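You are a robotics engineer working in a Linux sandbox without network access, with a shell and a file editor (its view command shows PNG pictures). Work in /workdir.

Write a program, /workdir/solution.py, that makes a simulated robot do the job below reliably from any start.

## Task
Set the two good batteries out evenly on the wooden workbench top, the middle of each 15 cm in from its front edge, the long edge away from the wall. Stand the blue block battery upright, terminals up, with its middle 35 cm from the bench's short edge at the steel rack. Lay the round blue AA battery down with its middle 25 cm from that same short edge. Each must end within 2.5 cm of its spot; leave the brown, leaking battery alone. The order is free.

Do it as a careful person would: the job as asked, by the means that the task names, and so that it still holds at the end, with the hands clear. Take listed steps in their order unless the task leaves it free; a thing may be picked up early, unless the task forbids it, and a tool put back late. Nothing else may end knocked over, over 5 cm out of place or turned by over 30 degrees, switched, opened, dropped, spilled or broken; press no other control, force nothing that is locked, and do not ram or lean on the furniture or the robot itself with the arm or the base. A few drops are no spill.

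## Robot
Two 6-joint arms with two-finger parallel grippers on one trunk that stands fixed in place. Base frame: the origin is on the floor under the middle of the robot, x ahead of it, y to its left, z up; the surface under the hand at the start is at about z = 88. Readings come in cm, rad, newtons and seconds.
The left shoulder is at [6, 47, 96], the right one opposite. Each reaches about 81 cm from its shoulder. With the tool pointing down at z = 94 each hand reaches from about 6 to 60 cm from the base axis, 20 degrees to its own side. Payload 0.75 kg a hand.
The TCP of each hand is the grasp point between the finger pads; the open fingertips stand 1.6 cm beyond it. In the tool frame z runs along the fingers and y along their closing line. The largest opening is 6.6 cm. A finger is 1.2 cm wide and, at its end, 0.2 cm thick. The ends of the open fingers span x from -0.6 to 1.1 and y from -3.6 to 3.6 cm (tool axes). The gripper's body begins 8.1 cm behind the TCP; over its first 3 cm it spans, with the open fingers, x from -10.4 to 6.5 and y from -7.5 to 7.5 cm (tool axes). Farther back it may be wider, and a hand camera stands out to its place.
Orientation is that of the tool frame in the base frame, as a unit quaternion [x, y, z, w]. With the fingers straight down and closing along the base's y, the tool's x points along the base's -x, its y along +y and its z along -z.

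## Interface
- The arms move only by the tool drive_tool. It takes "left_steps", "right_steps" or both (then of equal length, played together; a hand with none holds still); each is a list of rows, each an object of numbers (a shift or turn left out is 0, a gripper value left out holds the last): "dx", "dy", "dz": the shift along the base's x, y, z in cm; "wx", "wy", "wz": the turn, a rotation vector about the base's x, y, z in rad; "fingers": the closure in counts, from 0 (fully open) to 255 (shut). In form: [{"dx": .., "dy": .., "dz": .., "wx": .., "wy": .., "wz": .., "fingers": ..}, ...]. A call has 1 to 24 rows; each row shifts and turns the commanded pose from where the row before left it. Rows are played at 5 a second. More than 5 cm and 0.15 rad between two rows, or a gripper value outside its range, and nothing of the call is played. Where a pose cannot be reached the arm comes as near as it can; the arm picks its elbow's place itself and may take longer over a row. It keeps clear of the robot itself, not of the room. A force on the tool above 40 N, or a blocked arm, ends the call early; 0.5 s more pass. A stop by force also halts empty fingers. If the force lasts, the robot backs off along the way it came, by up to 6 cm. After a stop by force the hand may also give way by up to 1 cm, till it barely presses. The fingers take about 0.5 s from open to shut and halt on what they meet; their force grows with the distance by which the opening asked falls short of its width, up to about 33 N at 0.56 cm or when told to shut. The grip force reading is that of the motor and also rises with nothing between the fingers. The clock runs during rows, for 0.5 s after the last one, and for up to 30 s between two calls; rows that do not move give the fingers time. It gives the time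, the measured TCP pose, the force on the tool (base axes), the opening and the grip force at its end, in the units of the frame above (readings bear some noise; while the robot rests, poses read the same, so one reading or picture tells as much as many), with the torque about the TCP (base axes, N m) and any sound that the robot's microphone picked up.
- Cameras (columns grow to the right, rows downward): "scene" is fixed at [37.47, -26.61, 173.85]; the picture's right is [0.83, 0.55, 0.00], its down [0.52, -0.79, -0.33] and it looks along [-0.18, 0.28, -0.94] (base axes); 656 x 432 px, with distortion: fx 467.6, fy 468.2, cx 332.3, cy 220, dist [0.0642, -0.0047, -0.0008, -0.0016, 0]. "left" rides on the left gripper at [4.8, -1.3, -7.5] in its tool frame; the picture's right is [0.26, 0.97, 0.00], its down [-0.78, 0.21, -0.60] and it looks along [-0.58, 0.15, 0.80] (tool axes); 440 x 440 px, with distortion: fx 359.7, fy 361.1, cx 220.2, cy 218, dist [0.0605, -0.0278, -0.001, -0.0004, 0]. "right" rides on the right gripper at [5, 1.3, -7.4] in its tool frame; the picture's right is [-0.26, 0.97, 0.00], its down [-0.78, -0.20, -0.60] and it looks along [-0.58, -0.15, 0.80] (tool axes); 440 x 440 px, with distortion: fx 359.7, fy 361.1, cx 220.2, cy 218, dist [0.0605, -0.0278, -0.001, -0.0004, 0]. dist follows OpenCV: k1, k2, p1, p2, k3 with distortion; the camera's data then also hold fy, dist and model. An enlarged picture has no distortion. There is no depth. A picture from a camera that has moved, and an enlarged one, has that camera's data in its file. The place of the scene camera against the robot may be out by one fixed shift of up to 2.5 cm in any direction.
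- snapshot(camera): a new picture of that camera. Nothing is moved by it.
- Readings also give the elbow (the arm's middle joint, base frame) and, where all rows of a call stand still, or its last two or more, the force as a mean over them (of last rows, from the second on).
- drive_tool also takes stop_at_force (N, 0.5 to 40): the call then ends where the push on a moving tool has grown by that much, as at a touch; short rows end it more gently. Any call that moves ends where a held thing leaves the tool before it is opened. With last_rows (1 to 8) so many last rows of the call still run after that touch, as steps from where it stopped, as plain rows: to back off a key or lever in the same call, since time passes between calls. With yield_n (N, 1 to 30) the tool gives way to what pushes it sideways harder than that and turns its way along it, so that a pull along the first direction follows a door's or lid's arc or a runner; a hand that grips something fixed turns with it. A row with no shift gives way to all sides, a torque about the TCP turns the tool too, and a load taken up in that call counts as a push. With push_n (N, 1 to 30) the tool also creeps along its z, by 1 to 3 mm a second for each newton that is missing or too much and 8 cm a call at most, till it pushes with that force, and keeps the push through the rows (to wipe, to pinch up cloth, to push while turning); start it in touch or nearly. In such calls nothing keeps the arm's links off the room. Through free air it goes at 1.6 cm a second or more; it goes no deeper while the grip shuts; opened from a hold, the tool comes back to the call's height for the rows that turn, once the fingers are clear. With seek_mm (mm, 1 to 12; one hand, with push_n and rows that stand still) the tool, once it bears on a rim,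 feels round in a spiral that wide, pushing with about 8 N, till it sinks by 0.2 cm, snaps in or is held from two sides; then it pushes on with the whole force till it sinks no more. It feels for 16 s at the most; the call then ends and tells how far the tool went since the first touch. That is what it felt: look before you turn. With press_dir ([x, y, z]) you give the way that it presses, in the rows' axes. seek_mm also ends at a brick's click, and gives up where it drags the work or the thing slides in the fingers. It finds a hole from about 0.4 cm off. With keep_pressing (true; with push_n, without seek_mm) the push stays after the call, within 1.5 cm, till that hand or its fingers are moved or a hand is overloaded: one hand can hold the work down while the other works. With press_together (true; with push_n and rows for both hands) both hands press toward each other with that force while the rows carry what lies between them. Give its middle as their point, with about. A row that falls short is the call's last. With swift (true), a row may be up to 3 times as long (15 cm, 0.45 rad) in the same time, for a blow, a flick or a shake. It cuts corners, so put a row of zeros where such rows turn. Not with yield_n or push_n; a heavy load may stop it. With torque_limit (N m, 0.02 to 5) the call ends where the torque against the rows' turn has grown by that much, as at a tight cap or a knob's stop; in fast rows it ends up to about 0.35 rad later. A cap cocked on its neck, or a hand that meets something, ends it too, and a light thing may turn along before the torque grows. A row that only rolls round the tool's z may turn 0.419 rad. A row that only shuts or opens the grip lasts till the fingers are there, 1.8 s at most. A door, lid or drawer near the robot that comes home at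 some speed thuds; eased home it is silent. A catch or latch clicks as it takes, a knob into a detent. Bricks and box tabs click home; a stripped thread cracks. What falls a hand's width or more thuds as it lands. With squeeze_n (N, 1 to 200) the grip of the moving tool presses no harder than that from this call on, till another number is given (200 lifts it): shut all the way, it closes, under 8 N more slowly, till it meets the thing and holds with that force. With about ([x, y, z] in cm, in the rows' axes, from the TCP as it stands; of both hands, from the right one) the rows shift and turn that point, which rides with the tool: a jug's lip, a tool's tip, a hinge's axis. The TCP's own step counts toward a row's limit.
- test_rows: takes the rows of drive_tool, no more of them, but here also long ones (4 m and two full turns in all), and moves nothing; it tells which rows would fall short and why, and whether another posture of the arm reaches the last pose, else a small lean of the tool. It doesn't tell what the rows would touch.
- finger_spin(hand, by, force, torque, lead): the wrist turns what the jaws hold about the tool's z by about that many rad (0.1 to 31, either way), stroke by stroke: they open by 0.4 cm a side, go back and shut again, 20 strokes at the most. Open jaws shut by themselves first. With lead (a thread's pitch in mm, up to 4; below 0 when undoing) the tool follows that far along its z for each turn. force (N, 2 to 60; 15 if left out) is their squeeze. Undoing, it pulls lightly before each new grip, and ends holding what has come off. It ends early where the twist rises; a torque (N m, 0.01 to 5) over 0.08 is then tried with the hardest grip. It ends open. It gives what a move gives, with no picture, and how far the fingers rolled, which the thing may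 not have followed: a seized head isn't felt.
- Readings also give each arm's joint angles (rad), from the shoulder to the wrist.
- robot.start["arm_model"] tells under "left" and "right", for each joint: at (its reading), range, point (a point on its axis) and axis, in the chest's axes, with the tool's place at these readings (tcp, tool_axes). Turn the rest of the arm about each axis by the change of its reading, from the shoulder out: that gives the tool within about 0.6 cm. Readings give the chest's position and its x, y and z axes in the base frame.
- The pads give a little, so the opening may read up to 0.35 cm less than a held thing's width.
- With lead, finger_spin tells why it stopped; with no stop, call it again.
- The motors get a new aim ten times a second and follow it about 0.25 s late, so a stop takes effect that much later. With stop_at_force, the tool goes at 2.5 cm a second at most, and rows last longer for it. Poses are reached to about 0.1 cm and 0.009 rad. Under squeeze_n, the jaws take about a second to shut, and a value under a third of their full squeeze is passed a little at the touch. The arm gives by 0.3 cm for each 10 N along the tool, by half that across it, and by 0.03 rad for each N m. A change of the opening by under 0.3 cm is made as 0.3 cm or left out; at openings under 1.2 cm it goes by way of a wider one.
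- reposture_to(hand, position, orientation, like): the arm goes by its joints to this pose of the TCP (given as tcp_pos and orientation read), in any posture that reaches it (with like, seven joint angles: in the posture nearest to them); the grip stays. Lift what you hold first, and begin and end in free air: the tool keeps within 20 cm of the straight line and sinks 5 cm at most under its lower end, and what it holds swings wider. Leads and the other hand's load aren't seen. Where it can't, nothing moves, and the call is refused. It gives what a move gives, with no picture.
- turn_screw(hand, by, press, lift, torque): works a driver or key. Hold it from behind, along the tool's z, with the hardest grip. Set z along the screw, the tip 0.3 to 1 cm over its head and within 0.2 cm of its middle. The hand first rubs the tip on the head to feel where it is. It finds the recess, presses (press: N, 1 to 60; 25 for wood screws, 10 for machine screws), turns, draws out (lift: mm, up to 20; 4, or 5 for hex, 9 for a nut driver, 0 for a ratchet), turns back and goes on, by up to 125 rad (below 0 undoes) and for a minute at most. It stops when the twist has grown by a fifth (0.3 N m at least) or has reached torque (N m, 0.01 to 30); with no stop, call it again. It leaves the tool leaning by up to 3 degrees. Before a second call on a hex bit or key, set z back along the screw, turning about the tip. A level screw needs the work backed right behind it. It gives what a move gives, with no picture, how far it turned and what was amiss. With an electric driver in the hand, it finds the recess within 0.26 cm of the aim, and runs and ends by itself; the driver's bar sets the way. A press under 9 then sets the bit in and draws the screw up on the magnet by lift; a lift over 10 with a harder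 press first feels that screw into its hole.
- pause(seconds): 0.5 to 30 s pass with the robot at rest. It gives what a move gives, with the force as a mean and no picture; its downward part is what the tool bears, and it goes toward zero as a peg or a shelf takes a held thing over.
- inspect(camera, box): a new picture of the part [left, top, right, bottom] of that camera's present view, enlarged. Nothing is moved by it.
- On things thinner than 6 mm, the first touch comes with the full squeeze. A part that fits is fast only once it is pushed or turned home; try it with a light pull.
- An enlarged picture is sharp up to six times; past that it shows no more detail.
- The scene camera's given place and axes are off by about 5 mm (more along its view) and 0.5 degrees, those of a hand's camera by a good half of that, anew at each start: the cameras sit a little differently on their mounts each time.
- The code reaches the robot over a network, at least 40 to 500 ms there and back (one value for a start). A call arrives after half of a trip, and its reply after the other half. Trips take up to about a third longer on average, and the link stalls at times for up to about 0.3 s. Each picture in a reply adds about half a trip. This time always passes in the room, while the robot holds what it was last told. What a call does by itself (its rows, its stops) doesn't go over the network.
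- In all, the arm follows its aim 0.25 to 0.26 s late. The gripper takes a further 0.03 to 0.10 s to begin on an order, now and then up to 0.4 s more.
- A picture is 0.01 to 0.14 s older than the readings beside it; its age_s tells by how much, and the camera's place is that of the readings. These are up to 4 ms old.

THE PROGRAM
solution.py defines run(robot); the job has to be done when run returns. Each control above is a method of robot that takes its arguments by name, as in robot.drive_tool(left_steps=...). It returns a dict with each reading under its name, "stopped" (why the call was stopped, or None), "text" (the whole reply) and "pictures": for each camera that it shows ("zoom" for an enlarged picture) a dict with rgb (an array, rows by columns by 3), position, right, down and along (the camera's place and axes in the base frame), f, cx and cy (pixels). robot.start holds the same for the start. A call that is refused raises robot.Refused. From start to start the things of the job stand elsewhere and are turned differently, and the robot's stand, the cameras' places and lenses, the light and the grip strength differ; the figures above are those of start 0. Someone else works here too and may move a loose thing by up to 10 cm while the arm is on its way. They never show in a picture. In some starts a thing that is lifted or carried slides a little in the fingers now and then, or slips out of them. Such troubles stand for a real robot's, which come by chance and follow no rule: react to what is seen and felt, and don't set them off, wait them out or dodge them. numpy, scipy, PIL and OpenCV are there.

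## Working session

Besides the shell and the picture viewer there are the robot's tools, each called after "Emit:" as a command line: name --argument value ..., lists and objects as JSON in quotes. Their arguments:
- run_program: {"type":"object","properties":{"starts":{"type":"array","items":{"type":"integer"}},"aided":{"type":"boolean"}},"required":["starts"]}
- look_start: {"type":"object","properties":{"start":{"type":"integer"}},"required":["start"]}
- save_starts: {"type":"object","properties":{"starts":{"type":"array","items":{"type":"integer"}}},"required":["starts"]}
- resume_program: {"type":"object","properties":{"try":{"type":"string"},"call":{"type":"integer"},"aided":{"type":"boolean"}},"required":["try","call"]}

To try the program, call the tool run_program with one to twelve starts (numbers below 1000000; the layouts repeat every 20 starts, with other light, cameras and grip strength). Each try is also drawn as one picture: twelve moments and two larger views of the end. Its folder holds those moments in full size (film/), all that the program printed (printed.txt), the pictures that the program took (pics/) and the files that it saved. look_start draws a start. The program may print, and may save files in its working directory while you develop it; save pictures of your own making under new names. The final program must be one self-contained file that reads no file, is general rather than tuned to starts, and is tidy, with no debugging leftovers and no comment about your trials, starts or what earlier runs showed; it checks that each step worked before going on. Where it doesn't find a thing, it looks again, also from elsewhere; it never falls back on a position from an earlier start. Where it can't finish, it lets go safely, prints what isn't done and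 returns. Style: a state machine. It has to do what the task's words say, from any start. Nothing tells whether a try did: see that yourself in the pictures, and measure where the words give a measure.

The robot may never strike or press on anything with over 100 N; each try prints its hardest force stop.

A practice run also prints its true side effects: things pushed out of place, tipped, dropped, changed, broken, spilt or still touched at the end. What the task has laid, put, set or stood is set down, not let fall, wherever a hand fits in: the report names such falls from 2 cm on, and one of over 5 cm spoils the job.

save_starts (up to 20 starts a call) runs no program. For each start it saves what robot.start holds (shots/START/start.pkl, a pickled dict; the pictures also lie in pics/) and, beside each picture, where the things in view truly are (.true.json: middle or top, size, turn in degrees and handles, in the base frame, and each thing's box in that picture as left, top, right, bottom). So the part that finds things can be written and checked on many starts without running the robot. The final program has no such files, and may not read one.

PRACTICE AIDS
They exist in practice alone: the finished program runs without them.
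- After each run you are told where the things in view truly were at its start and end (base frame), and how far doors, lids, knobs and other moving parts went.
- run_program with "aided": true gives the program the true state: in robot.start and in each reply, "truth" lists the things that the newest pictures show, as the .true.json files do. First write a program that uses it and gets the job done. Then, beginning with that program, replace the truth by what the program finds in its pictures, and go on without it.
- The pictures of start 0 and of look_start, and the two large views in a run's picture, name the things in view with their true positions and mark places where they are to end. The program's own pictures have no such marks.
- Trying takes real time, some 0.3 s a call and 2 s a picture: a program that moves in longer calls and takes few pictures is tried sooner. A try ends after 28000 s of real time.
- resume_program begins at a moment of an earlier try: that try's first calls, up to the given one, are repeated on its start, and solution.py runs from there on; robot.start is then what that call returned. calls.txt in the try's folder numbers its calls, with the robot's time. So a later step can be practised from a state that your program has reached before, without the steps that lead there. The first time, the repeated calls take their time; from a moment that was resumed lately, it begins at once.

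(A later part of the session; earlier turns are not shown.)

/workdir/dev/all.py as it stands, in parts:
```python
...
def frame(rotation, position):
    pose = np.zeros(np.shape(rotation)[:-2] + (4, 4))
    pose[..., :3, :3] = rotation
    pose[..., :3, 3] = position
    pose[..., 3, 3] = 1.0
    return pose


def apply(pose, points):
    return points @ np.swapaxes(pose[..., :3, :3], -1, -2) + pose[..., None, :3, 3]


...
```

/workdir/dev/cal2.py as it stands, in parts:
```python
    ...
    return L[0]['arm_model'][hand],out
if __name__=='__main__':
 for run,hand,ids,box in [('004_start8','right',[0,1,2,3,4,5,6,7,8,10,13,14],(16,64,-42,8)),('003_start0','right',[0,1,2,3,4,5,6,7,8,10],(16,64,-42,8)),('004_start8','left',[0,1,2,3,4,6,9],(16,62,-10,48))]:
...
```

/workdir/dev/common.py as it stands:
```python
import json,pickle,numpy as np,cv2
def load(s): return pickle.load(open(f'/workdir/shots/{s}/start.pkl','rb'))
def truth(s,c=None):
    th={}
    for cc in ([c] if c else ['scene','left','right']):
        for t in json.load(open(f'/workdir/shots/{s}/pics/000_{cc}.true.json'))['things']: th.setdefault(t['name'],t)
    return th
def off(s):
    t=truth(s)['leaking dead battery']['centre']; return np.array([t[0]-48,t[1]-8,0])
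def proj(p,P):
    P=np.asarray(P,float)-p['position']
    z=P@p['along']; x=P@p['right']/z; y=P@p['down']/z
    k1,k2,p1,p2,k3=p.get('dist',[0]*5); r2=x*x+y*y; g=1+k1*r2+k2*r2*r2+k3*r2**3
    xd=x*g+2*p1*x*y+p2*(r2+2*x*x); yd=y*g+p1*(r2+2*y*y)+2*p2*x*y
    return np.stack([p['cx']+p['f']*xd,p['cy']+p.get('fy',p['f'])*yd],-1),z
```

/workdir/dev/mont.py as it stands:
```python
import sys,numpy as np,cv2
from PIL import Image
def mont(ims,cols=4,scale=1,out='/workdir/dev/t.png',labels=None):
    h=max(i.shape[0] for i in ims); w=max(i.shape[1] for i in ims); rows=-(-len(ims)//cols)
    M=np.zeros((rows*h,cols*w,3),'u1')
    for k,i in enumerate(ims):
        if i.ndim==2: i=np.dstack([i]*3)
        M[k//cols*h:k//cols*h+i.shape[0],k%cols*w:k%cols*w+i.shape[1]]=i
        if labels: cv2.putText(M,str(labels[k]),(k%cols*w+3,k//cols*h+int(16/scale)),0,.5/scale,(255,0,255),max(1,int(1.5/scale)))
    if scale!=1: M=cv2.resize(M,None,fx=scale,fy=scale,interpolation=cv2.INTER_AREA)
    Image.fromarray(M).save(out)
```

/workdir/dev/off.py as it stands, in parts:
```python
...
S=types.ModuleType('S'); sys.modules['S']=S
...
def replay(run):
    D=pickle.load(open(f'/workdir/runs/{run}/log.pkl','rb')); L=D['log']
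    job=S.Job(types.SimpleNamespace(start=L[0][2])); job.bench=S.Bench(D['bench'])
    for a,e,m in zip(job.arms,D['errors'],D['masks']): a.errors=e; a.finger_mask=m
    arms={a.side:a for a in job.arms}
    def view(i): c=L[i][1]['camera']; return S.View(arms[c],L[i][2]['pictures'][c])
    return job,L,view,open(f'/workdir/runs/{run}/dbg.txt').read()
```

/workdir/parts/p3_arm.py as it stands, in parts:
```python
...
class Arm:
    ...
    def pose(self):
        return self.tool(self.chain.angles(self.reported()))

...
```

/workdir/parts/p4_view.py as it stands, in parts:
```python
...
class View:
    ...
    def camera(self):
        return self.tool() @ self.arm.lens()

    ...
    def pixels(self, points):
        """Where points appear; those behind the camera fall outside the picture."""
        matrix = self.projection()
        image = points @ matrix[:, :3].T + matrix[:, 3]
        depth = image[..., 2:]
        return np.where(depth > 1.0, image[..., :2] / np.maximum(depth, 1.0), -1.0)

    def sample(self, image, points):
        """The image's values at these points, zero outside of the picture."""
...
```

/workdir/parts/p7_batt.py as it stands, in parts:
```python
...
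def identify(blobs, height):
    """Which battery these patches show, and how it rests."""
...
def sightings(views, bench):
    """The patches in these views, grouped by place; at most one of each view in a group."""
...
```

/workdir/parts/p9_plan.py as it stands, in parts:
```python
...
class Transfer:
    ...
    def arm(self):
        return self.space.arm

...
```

View /workdir/dev/t.png

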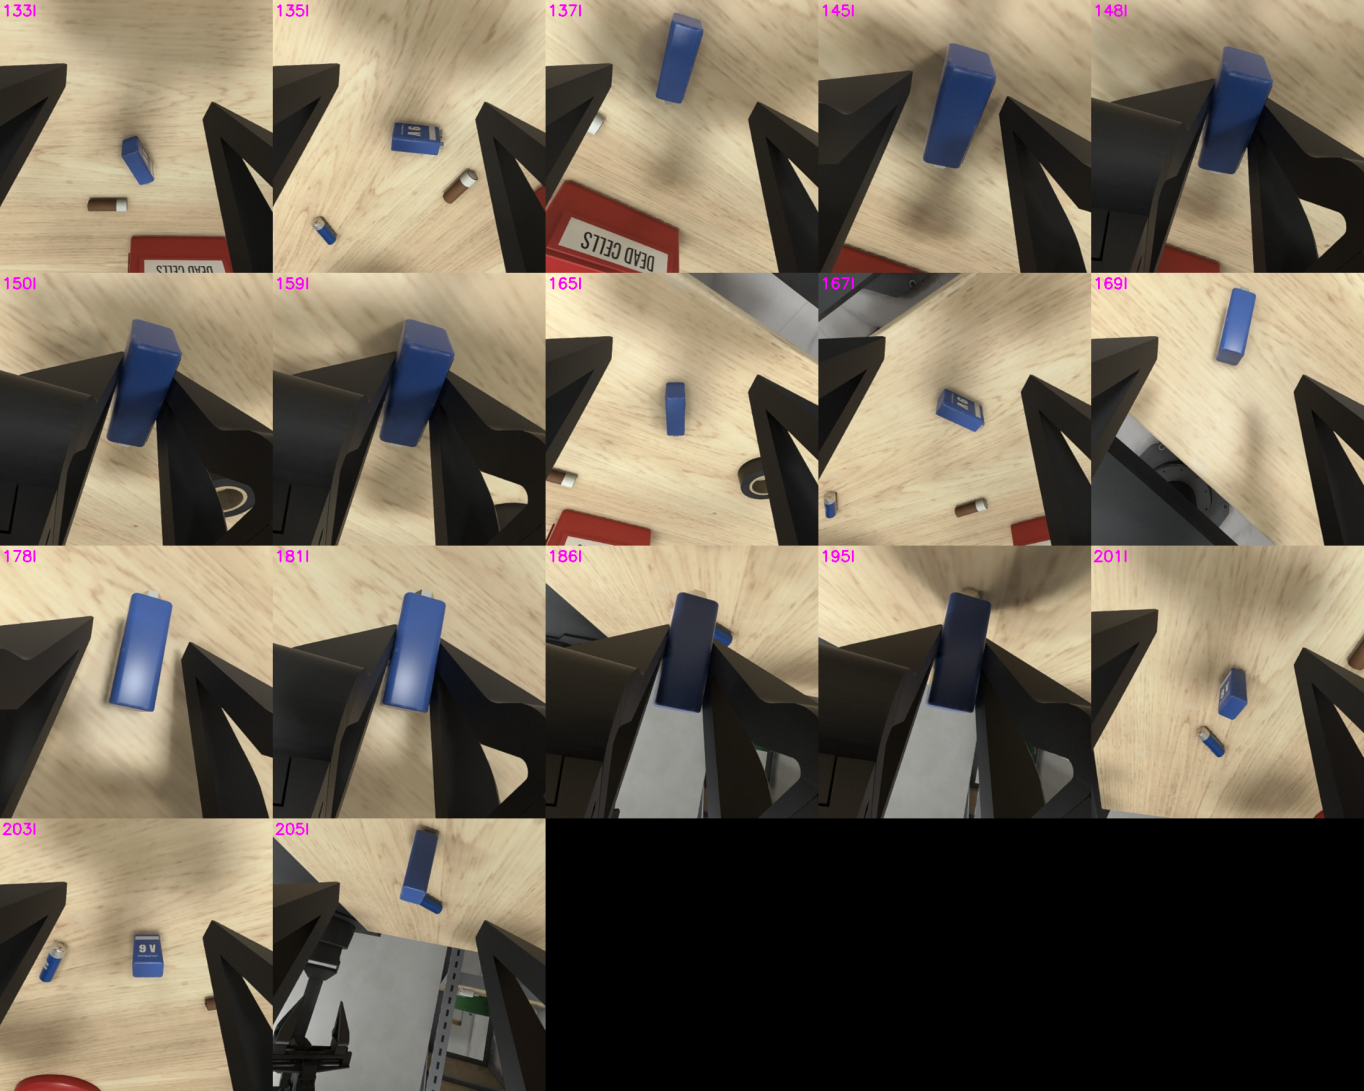

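```bash
cd /workdir && for s in 3 5 7; do echo == $s; grep -v -e "   low" -e "seen \[\]" -e "  pic" -e "STATE CHOOSE" -e "STATE RECOVER" runs/010_start$s/dbg.txt | awk '/STATE FIND block/{f=1} f' | sed 's/array//g; s/ battery//g' | cut -c1-170; done
```

```text
== 3
STATE FIND block
  seen [('bl', 2, 0.04, ([14.74, 54.48]), ([0., 0., 1.]))]
STATE PLAN block
plan left 2.6 3.05 [(([36.2, 20.3, 90.5]), -28, 12), (([36.7,  0.8, 90.5]), -45, 12)]
STATE APPROACH block
  again 0.04 [ 0.03 -0.03] -0.8
STATE GRIP block
grip err [-0.05 -0.09  0.01  0.    0.   -0.01] 2.54 [2.0, -0.6, 5.2]
  hand 0.49 0.03 [ 0.8 -0.   1.  -8.3]
PRINT The block slid in the fingers.
STATE CARRY block
  via [([ 35.8,  20.6, 100.7]), ([ 36.2,  16.3, 100.7]), ([36.2, 16.3, 93.7])]
INJECTED DROP [36.02 16.8  93.39]
PRINT CARRY: injected: the held thing left the tool
STATE FIND block
  seen [('bl', 0, 0.04, ([14.48, 47.64]), ([ 0.3, -0.9,  0. ]))]
STATE PLAN block
plan right 1.76 9.36 [(([36.3, 12.8, 89.8]), -71, -45), (([36.1,  1. , 90.9]), -15, 45)]
STATE APPROACH block
  via [([ 26.1,  -6.2, 100.5]), ([38. ,  7.8, 95.2])]
  again 0.03 [-0.21  0.44] -2.1
STATE GRIP block
grip err [ 0.17 -0.06  0.15  0.01 -0.   -0.01] 1.64 [-6.3, -9.9, 3.4]
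  hand 0.61 0.15 [  1.6   0.3  -2.2 -59.9]
STATE CARRY block
  lifted 1.12
  via [([32. ,  6.8, 92.8]), ([36.1,  1. , 94.7])]
  arrived 1.40
  hand 0.40 0.04 [-0.1 -0.  -0.6 -2.4]
STATE SET_DOWN block
set err [-0.15  0.01  0.57 -0.    0.02 -0.02]
  hand 0.36 0.04 [-0.  -0.  -0.7 -1.9]
STATE FIND block
  seen [('bl', 2, 0.03, ([14.87, 35.11]), ([0., 0., 1.]))]
STATE CHECK block
  again 0.04 [0.09 0.09] 0.8
  again 0.02 [0.05 0.05] -1.2
PRINT The AA is in its place.
PRINT The block is in its place.
== 5
STATE FIND block
  seen [('bl', 2, 0.03, ([18.49, 49.91]), ([0., 0., 1.]))]
STATE PLAN block
plan left 1.76 2.45 [(([40.3, 15.2, 90.8]), -33, 12), (([36.6,  0.4, 90.8]), -45, 12)]
STATE APPROACH block
  again 0.02 [0.07 0.02] -0.4
STATE GRIP block
grip err [ 0.02 -0.1   0.09 -0.01 -0.    0.  ] 1.64 [-3.2, 3.9, 3.1]
  hand 0.24 0.03 [0.1 0.1 0.4 5.3]
PRINT The block slid in the fingers.
STATE CARRY block
INJECTED DROP [36.74  3.7  93.37]
PRINT CARRY: injected: the held thing left the tool
STATE FIND block
  seen [('bl', 0, 0.03, ([14.23, 42.75]), ([-0.3,  0.9,  0. ]))]
STATE PLAN block
plan left 1.76 1.8 [(([35.9,  8.1, 90.2]), -72, 0), (([30.6,  0.4, 90.2]), -120, 0)]
STATE APPROACH block
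  again 0.04 [ 0.09 -0.01] -0.3
STATE GRIP block
grip err [-0.04 -0.1   0.09 -0.   -0.   -0.  ] 1.64 [-0.2, 2.9, 3.3]
  hand 0.03 0.03 [-0.   0.1  0.  -2.7]
STATE CARRY block
  lifted 2.00
  arrived 4.07
  hand 0.08 0.05 [-0.2  0.2 -0.3 15. ]
STATE SET_DOWN block
set err [-0.04  0.09  0.15  0.    0.    0.  ]
  hand 0.09 0.05 [-0.3  0.2 -0.3 19. ]
STATE FIND block
  seen [('bl', 0, 0.05, ([ 8.99, 34.86]), ([ 0.5,  0.9, -0. ])), ('AA', 0, 0.02, ([15.15, 25.13]), ([-1. ,  0.2,  0. ]))]
STATE PLAN block
plan left 1.76 6.75 [(([30.9,  0.8, 90.1]), 60, -45), (([36. ,  0.5, 91.2]), -15, 45)]
STATE APPROACH block
  again 0.02 [-0.37 -0.44] 2.6
STATE GRIP block
grip err [-0.22  0.31  0.02  0.01  0.01 -0.  ] 1.64 [1.1, -1.3, 5.1]
  hand 0.51 0.07 [-0.3 -0.4 -0.7 -4.5]
PRINT The block slid in the fingers.
STATE CARRY block
  lifted 1.82
  STOP 181 330.2 stopped in row 14 (left hand): the held thing left the tool; the commanded pose is now the measured one
PRINT CARRY: the left arm stopped: stopped in row 14 (left hand): the held thing left the tool; the commanded pose is now the measured one
STATE FIND block
  seen [('bl', 0, 0.04, ([10.84, 34.76]), ([ 0.8,  0.6, -0. ])), ('AA', 0, 0.01, ([15.15, 25.08]), ([-1. ,  0.2,  0. ]))]
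STATE PLAN block
plan left 1.76 7.87 [(([33. ,  0.5, 90.1]), -145, 45), (([36. ,  0.5, 91.2]), -195, -45)]
STATE APPROACH block
  again 0.03 [0.11 0.06] -1.1
STATE GRIP block
grip err [ 0.   -0.2  -0.13 -0.05 -0.03  0.02] 1.64 [2.1, -2.5, 0.8]
  hand 0.91 0.03 [ 1.  -0.2  0.8  3.1]
PRINT The block slid in the fingers.
STATE CARRY block
  lifted 0.26
  via [([ 21.,  24., 106.]), ([34.7,  0.7, 95.1])]
  arrived 4.15
  hand 0.47 0.04 [ 0.8  0.1  1.  21. ]
PRINT The block slid in the fingers.
STATE SET_DOWN block
set err [-0.17  0.12  0.31  0.02  0.01 -0.  ]
  hand 0.17 0.04 [ 0.  -0.  -0.5  1.5]
STATE FIND block
  via [([39.7,  2.2, 98.2]), ([ 38.9,   8.1, 100. ])]
  seen [('bl', 2, 0.06, ([15.  , 35.01]), ([0., 0., 1.])), ('AA', 0, 0.03, ([15.12, 25.18]), ([-1. ,  0.3,  0. ]))]
STATE CHECK block
  again 0.08 [-0.11 -0.27] 1.6
  again 0.03 [-0.1  -0.17] 5.6
PRINT The AA is in its place.
PRINT The block is in its place.
== 7
STATE FIND block
  seen [('bl', 2, 0.06, ([22.99, 52.65]), ([0., 0., 1.]))]
STATE PLAN block
plan left 1.76 3.76 [(([49.9, 13.6, 90.4]), -26, 24), (([41.9, -4. , 90.4]), -45, 24)]
STATE APPROACH block
  again 0.03 [-0.01  0.11] -3.9
STATE GRIP block
grip err [-0.25  0.26  0.06  0.01  0.01  0.  ] 1.64 [0.7, -1.2, 4.9]
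  hand 0.04 0.03 [ 0.1 -0.1 -0.  -1.3]
STATE CARRY block
  via [([ 21.,  24., 106.]), ([44.1,  1.2, 93.5])]
INJECTED DROP [43.55  1.51 91.05]
PRINT CARRY: injected: the held thing left the tool
STATE FIND block
  seen [('bl', 0, 0.03, ([20.58, 39.86]), ([ 0.8, -0.6, -0. ])), ('AA', 0, 0.16, ([16.24, 25.21]), ([ 0.9, -0.3, -0. ]))]
STATE PLAN block
plan left 1.76 4.11 [(([47.3,  1. , 89.9]), -37, 24), (([35.9, -3.8, 89.9]), -75, 24)]
STATE APPROACH block
  again 0.03 [-0.1   0.04] 0.2
STATE GRIP block
grip err [-0.05  0.48  0.29  0.01  0.01  0.01] 1.65 [-10.7, 9.2, 1.4]
  hand 0.04 0.03 [ 0.1 -0.3 -0.1  2.7]
STATE CARRY block
  lifted 0.88
  arrived 1.78
  hand 0.54 0.05 [  0.2  -0.3  -0.7 -67.5]
STATE SET_DOWN block
set err [-0.04 -0.01  0.24  0.01  0.   -0.01]
  hand 0.03 0.02 [ 0.1 -0.3 -0.1  1.6]
STATE FIND block
  seen [('bl', 0, 0.04, ([ 9.02, 35.27]), ([ 0.3, -1. ,  0. ])), ('AA', 0, 0.03, ([14.97, 24.96]), ([-1. ,  0.1, -0. ]))]
STATE PLAN block
plan right 1.76 7.0 [(([36.2, -4.5, 89.8]), -75, -45), (([41.4, -4.1, 90.9]), 0, 45)]
STATE APPROACH block
  again 0.05 [-0.08 -0.06] -0.8
STATE GRIP block
grip err [-0.07 -0.22  0.33 -0.01  0.01 -0.  ] 1.64 [2.2, 0.5, 3.6]
  hand 0.15 0.11 [  0.2   0.2  -0.6 -10.5]
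STATE CARRY block
  lifted 2.04
  arrived 4.08
  hand 0.03 0.02 [ 0.   0.1  0.  -1.5]
STATE SET_DOWN block
set err [-0.14 -0.29  0.23 -0.01  0.02 -0.01]
  hand 0.03 0.02 [ 0.1  0.1 -0.1 -0.7]
STATE FIND block
  seen [('AA', 0, 0.02, ([14.99, 24.77]), ([-1., -0.,  0.])), ('bl', 2, 0.06, ([14.84, 35.18]), ([0., 0., 1.]))]
STATE CHECK block
  again 0.05 [-0.03  0.03] 1.8
  again 0.03 [ 0.04 -0.03] 3.2
PRINT The AA is in its place.
PRINT The block is in its place.
```

```bash
cd /workdir/dev && cat > t11.py <<'EOF'
from off import *
import cv2
# gather consecutive view pairs where the block was recognised
def pairs(run):
    job,L,view,txt=replay(run)
    lines=[l for l in txt.split('\n') if l.startswith('  pic') or l.startswith('  seen') or l.startswith('STATE')]
    pics=[];state=None
    for l in lines:
        if l.startswith('STATE'): state=l; pics=[]
        elif l.startswith('  pic'): pics.append(int(l.split()[1]))
        elif "'bl'" in l and 'FIND' in state and len(pics)>=2:
            vs=[view(i) for i in pics[-2:]]
            for g in S.sightings(vs,job.bench):
                if len(g)==2:
                    b=S.identify(g,job.bench.height)
                    if b.kind is S.BLOCK and b.misfit<0.2: yield run,pics[-2:],b,g
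def face(b,blob):
    v=blob.view; sight=v.camera()[:3,3]-b.middle; c=sight@b.pose[:3,1]/np.linalg.norm(sight)
    zs=np.linspace(2.8,-2.8,84); xs=np.linspace(-1.5,1.5,45)
    P=np.array([[x,0.88*np.sign(c),z] for z in zs for x in xs])
    px=v.pixels(S.apply(b.pose,P)).astype(np.float32).reshape(84,45,2)
    return abs(c),cv2.remap(v.rgb,px[...,0],px[...,1],cv2.INTER_LINEAR)
if __name__=='__main__':
    ims=[];lab=[];keep=[]
    for d in sorted(glob.glob('/workdir/runs/010_start*'))+sorted(glob.glob('/workdir/runs/009_start*'))[:5]:
        run=d.split('/')[-1]
        for run,pics,b,g in pairs(run):
            if run.startswith('010') and b.rest_axis==2 and b.right_way_up: continue
            for blob in g:
                c,im=face(b,blob); ims.append(im.clip(0,255).astype(np.uint8)); lab.append(f"{run[9:]} {b.rest_axis} {c:.1f}")
    W=16; n=len(ims); canvas=np.zeros(((n+W-1)//W*185,W*92,3),np.uint8)
    for k,(im,l) in enumerate(zip(ims,lab)):
        r,c=divmod(k,W); canvas[r*185+15:r*185+183,c*92:c*92+90]=cv2.resize(im,None,fx=2,fy=2); cv2.putText(canvas,l,(c*92,r*185+12),0,0.45,(255,255,0),1)
    cv2.imwrite('t.png',canvas[...,::-1]); print(n)
EOF
python t11.py
```

```text
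72
```

View /workdir/dev/t.png

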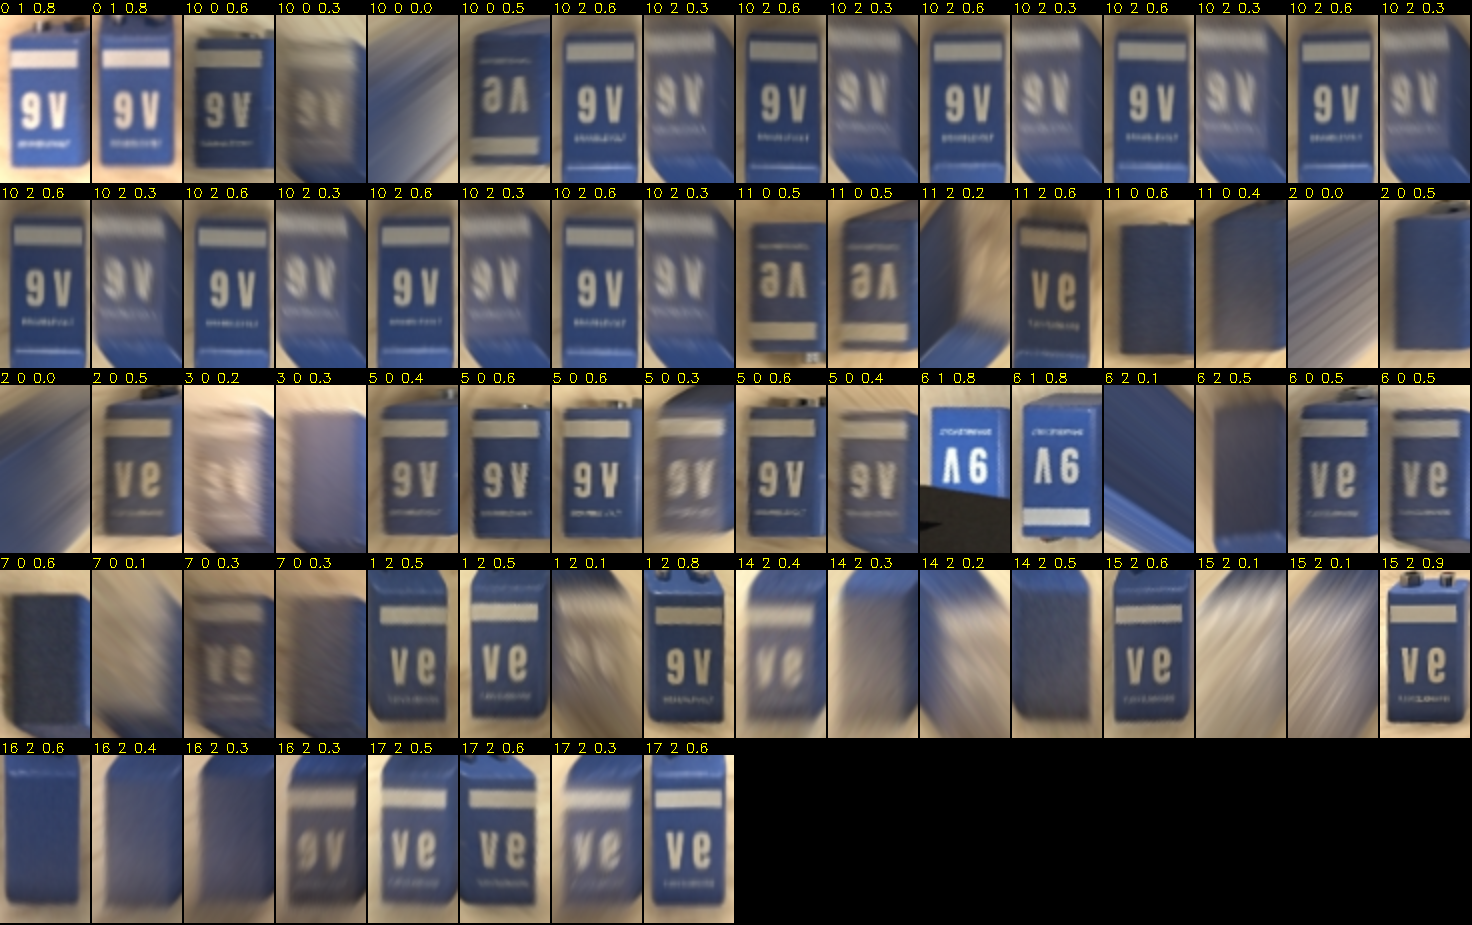

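```bash
cd /workdir/dev && cat > t12.py <<'EOF'
from t11 import *
def end(b,blob):
    v=blob.view; body=b.pose@S.frame(np.eye(3),b.kind.blue_body.mean(0))
    sight=v.camera()[:3,3]-b.middle; c=sight@b.pose[:3,2]/np.linalg.norm(sight)
    xs=np.linspace(-1.6,1.6,48); ys=np.linspace(-1.2,1.2,36)
    P=np.array([[x,y,2.2*np.sign(c)] for y in ys for x in xs])
    px=v.pixels(S.apply(body,P)).astype(np.float32).reshape(36,48,2)
    im=cv2.remap(v.rgb,px[...,0],px[...,1],cv2.INTER_LINEAR)
    P=np.array([[x,y,2.2*np.sign(c)] for y in np.linspace(-.45,.45,7) for x in np.linspace(-.9,.9,13)])
    P=S.apply(body,P); P=P[v.sample(~v.arm.finger_mask,P)]
    w=v.sample(v.warmth,P); br=v.sample(v.brightness,P)
    f=lambda a:np.ptp(np.percentile(a,[10,90])) if len(a) else -1
    return c,im,f(w),f(br)
rows=[]
for d in sorted(glob.glob('/workdir/runs/010_start*'))+sorted(glob.glob('/workdir/runs/009_start*'))+sorted(glob.glob('/workdir/runs/007_start7')):
    run=d.split('/')[-1]; n10=0
    for run,pics,b,g in pairs(run):
        if run.startswith('010') and b.rest_axis==2 and b.right_way_up: continue
        if b.rest_axis==2 and not b.right_way_up:
            n10+=1
            if n10>1: continue
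        for blob in g:
            c,im,w,br=end(b,blob); rows.append((b.rest_axis==2,abs(c),im,f"{run[9:]} r{b.rest_axis} {c:.2f}",f"w{w:.2f} b{br:.2f}"))
rows.sort(key=lambda r:(r[0],r[1]))
W=14; n=len(rows); canvas=np.zeros(((n+W-1)//W*105,W*100,3),np.uint8)
for k,(_,_,im,l,l2) in enumerate(rows):
    r,c=divmod(k,W); canvas[r*105+30:r*105+102,c*100:c*100+96]=cv2.resize(im.clip(0,255).astype(np.uint8),None,fx=2,fy=2)
    cv2.putText(canvas,l,(c*100,r*105+12),0,0.42,(255,255,0),1); cv2.putText(canvas,l2,(c*100,r*105+26),0,0.42,(0,255,255),1)
cv2.imwrite('t.png',canvas[...,::-1]); print(n)
EOF
python t12.py
```

```text
80
```

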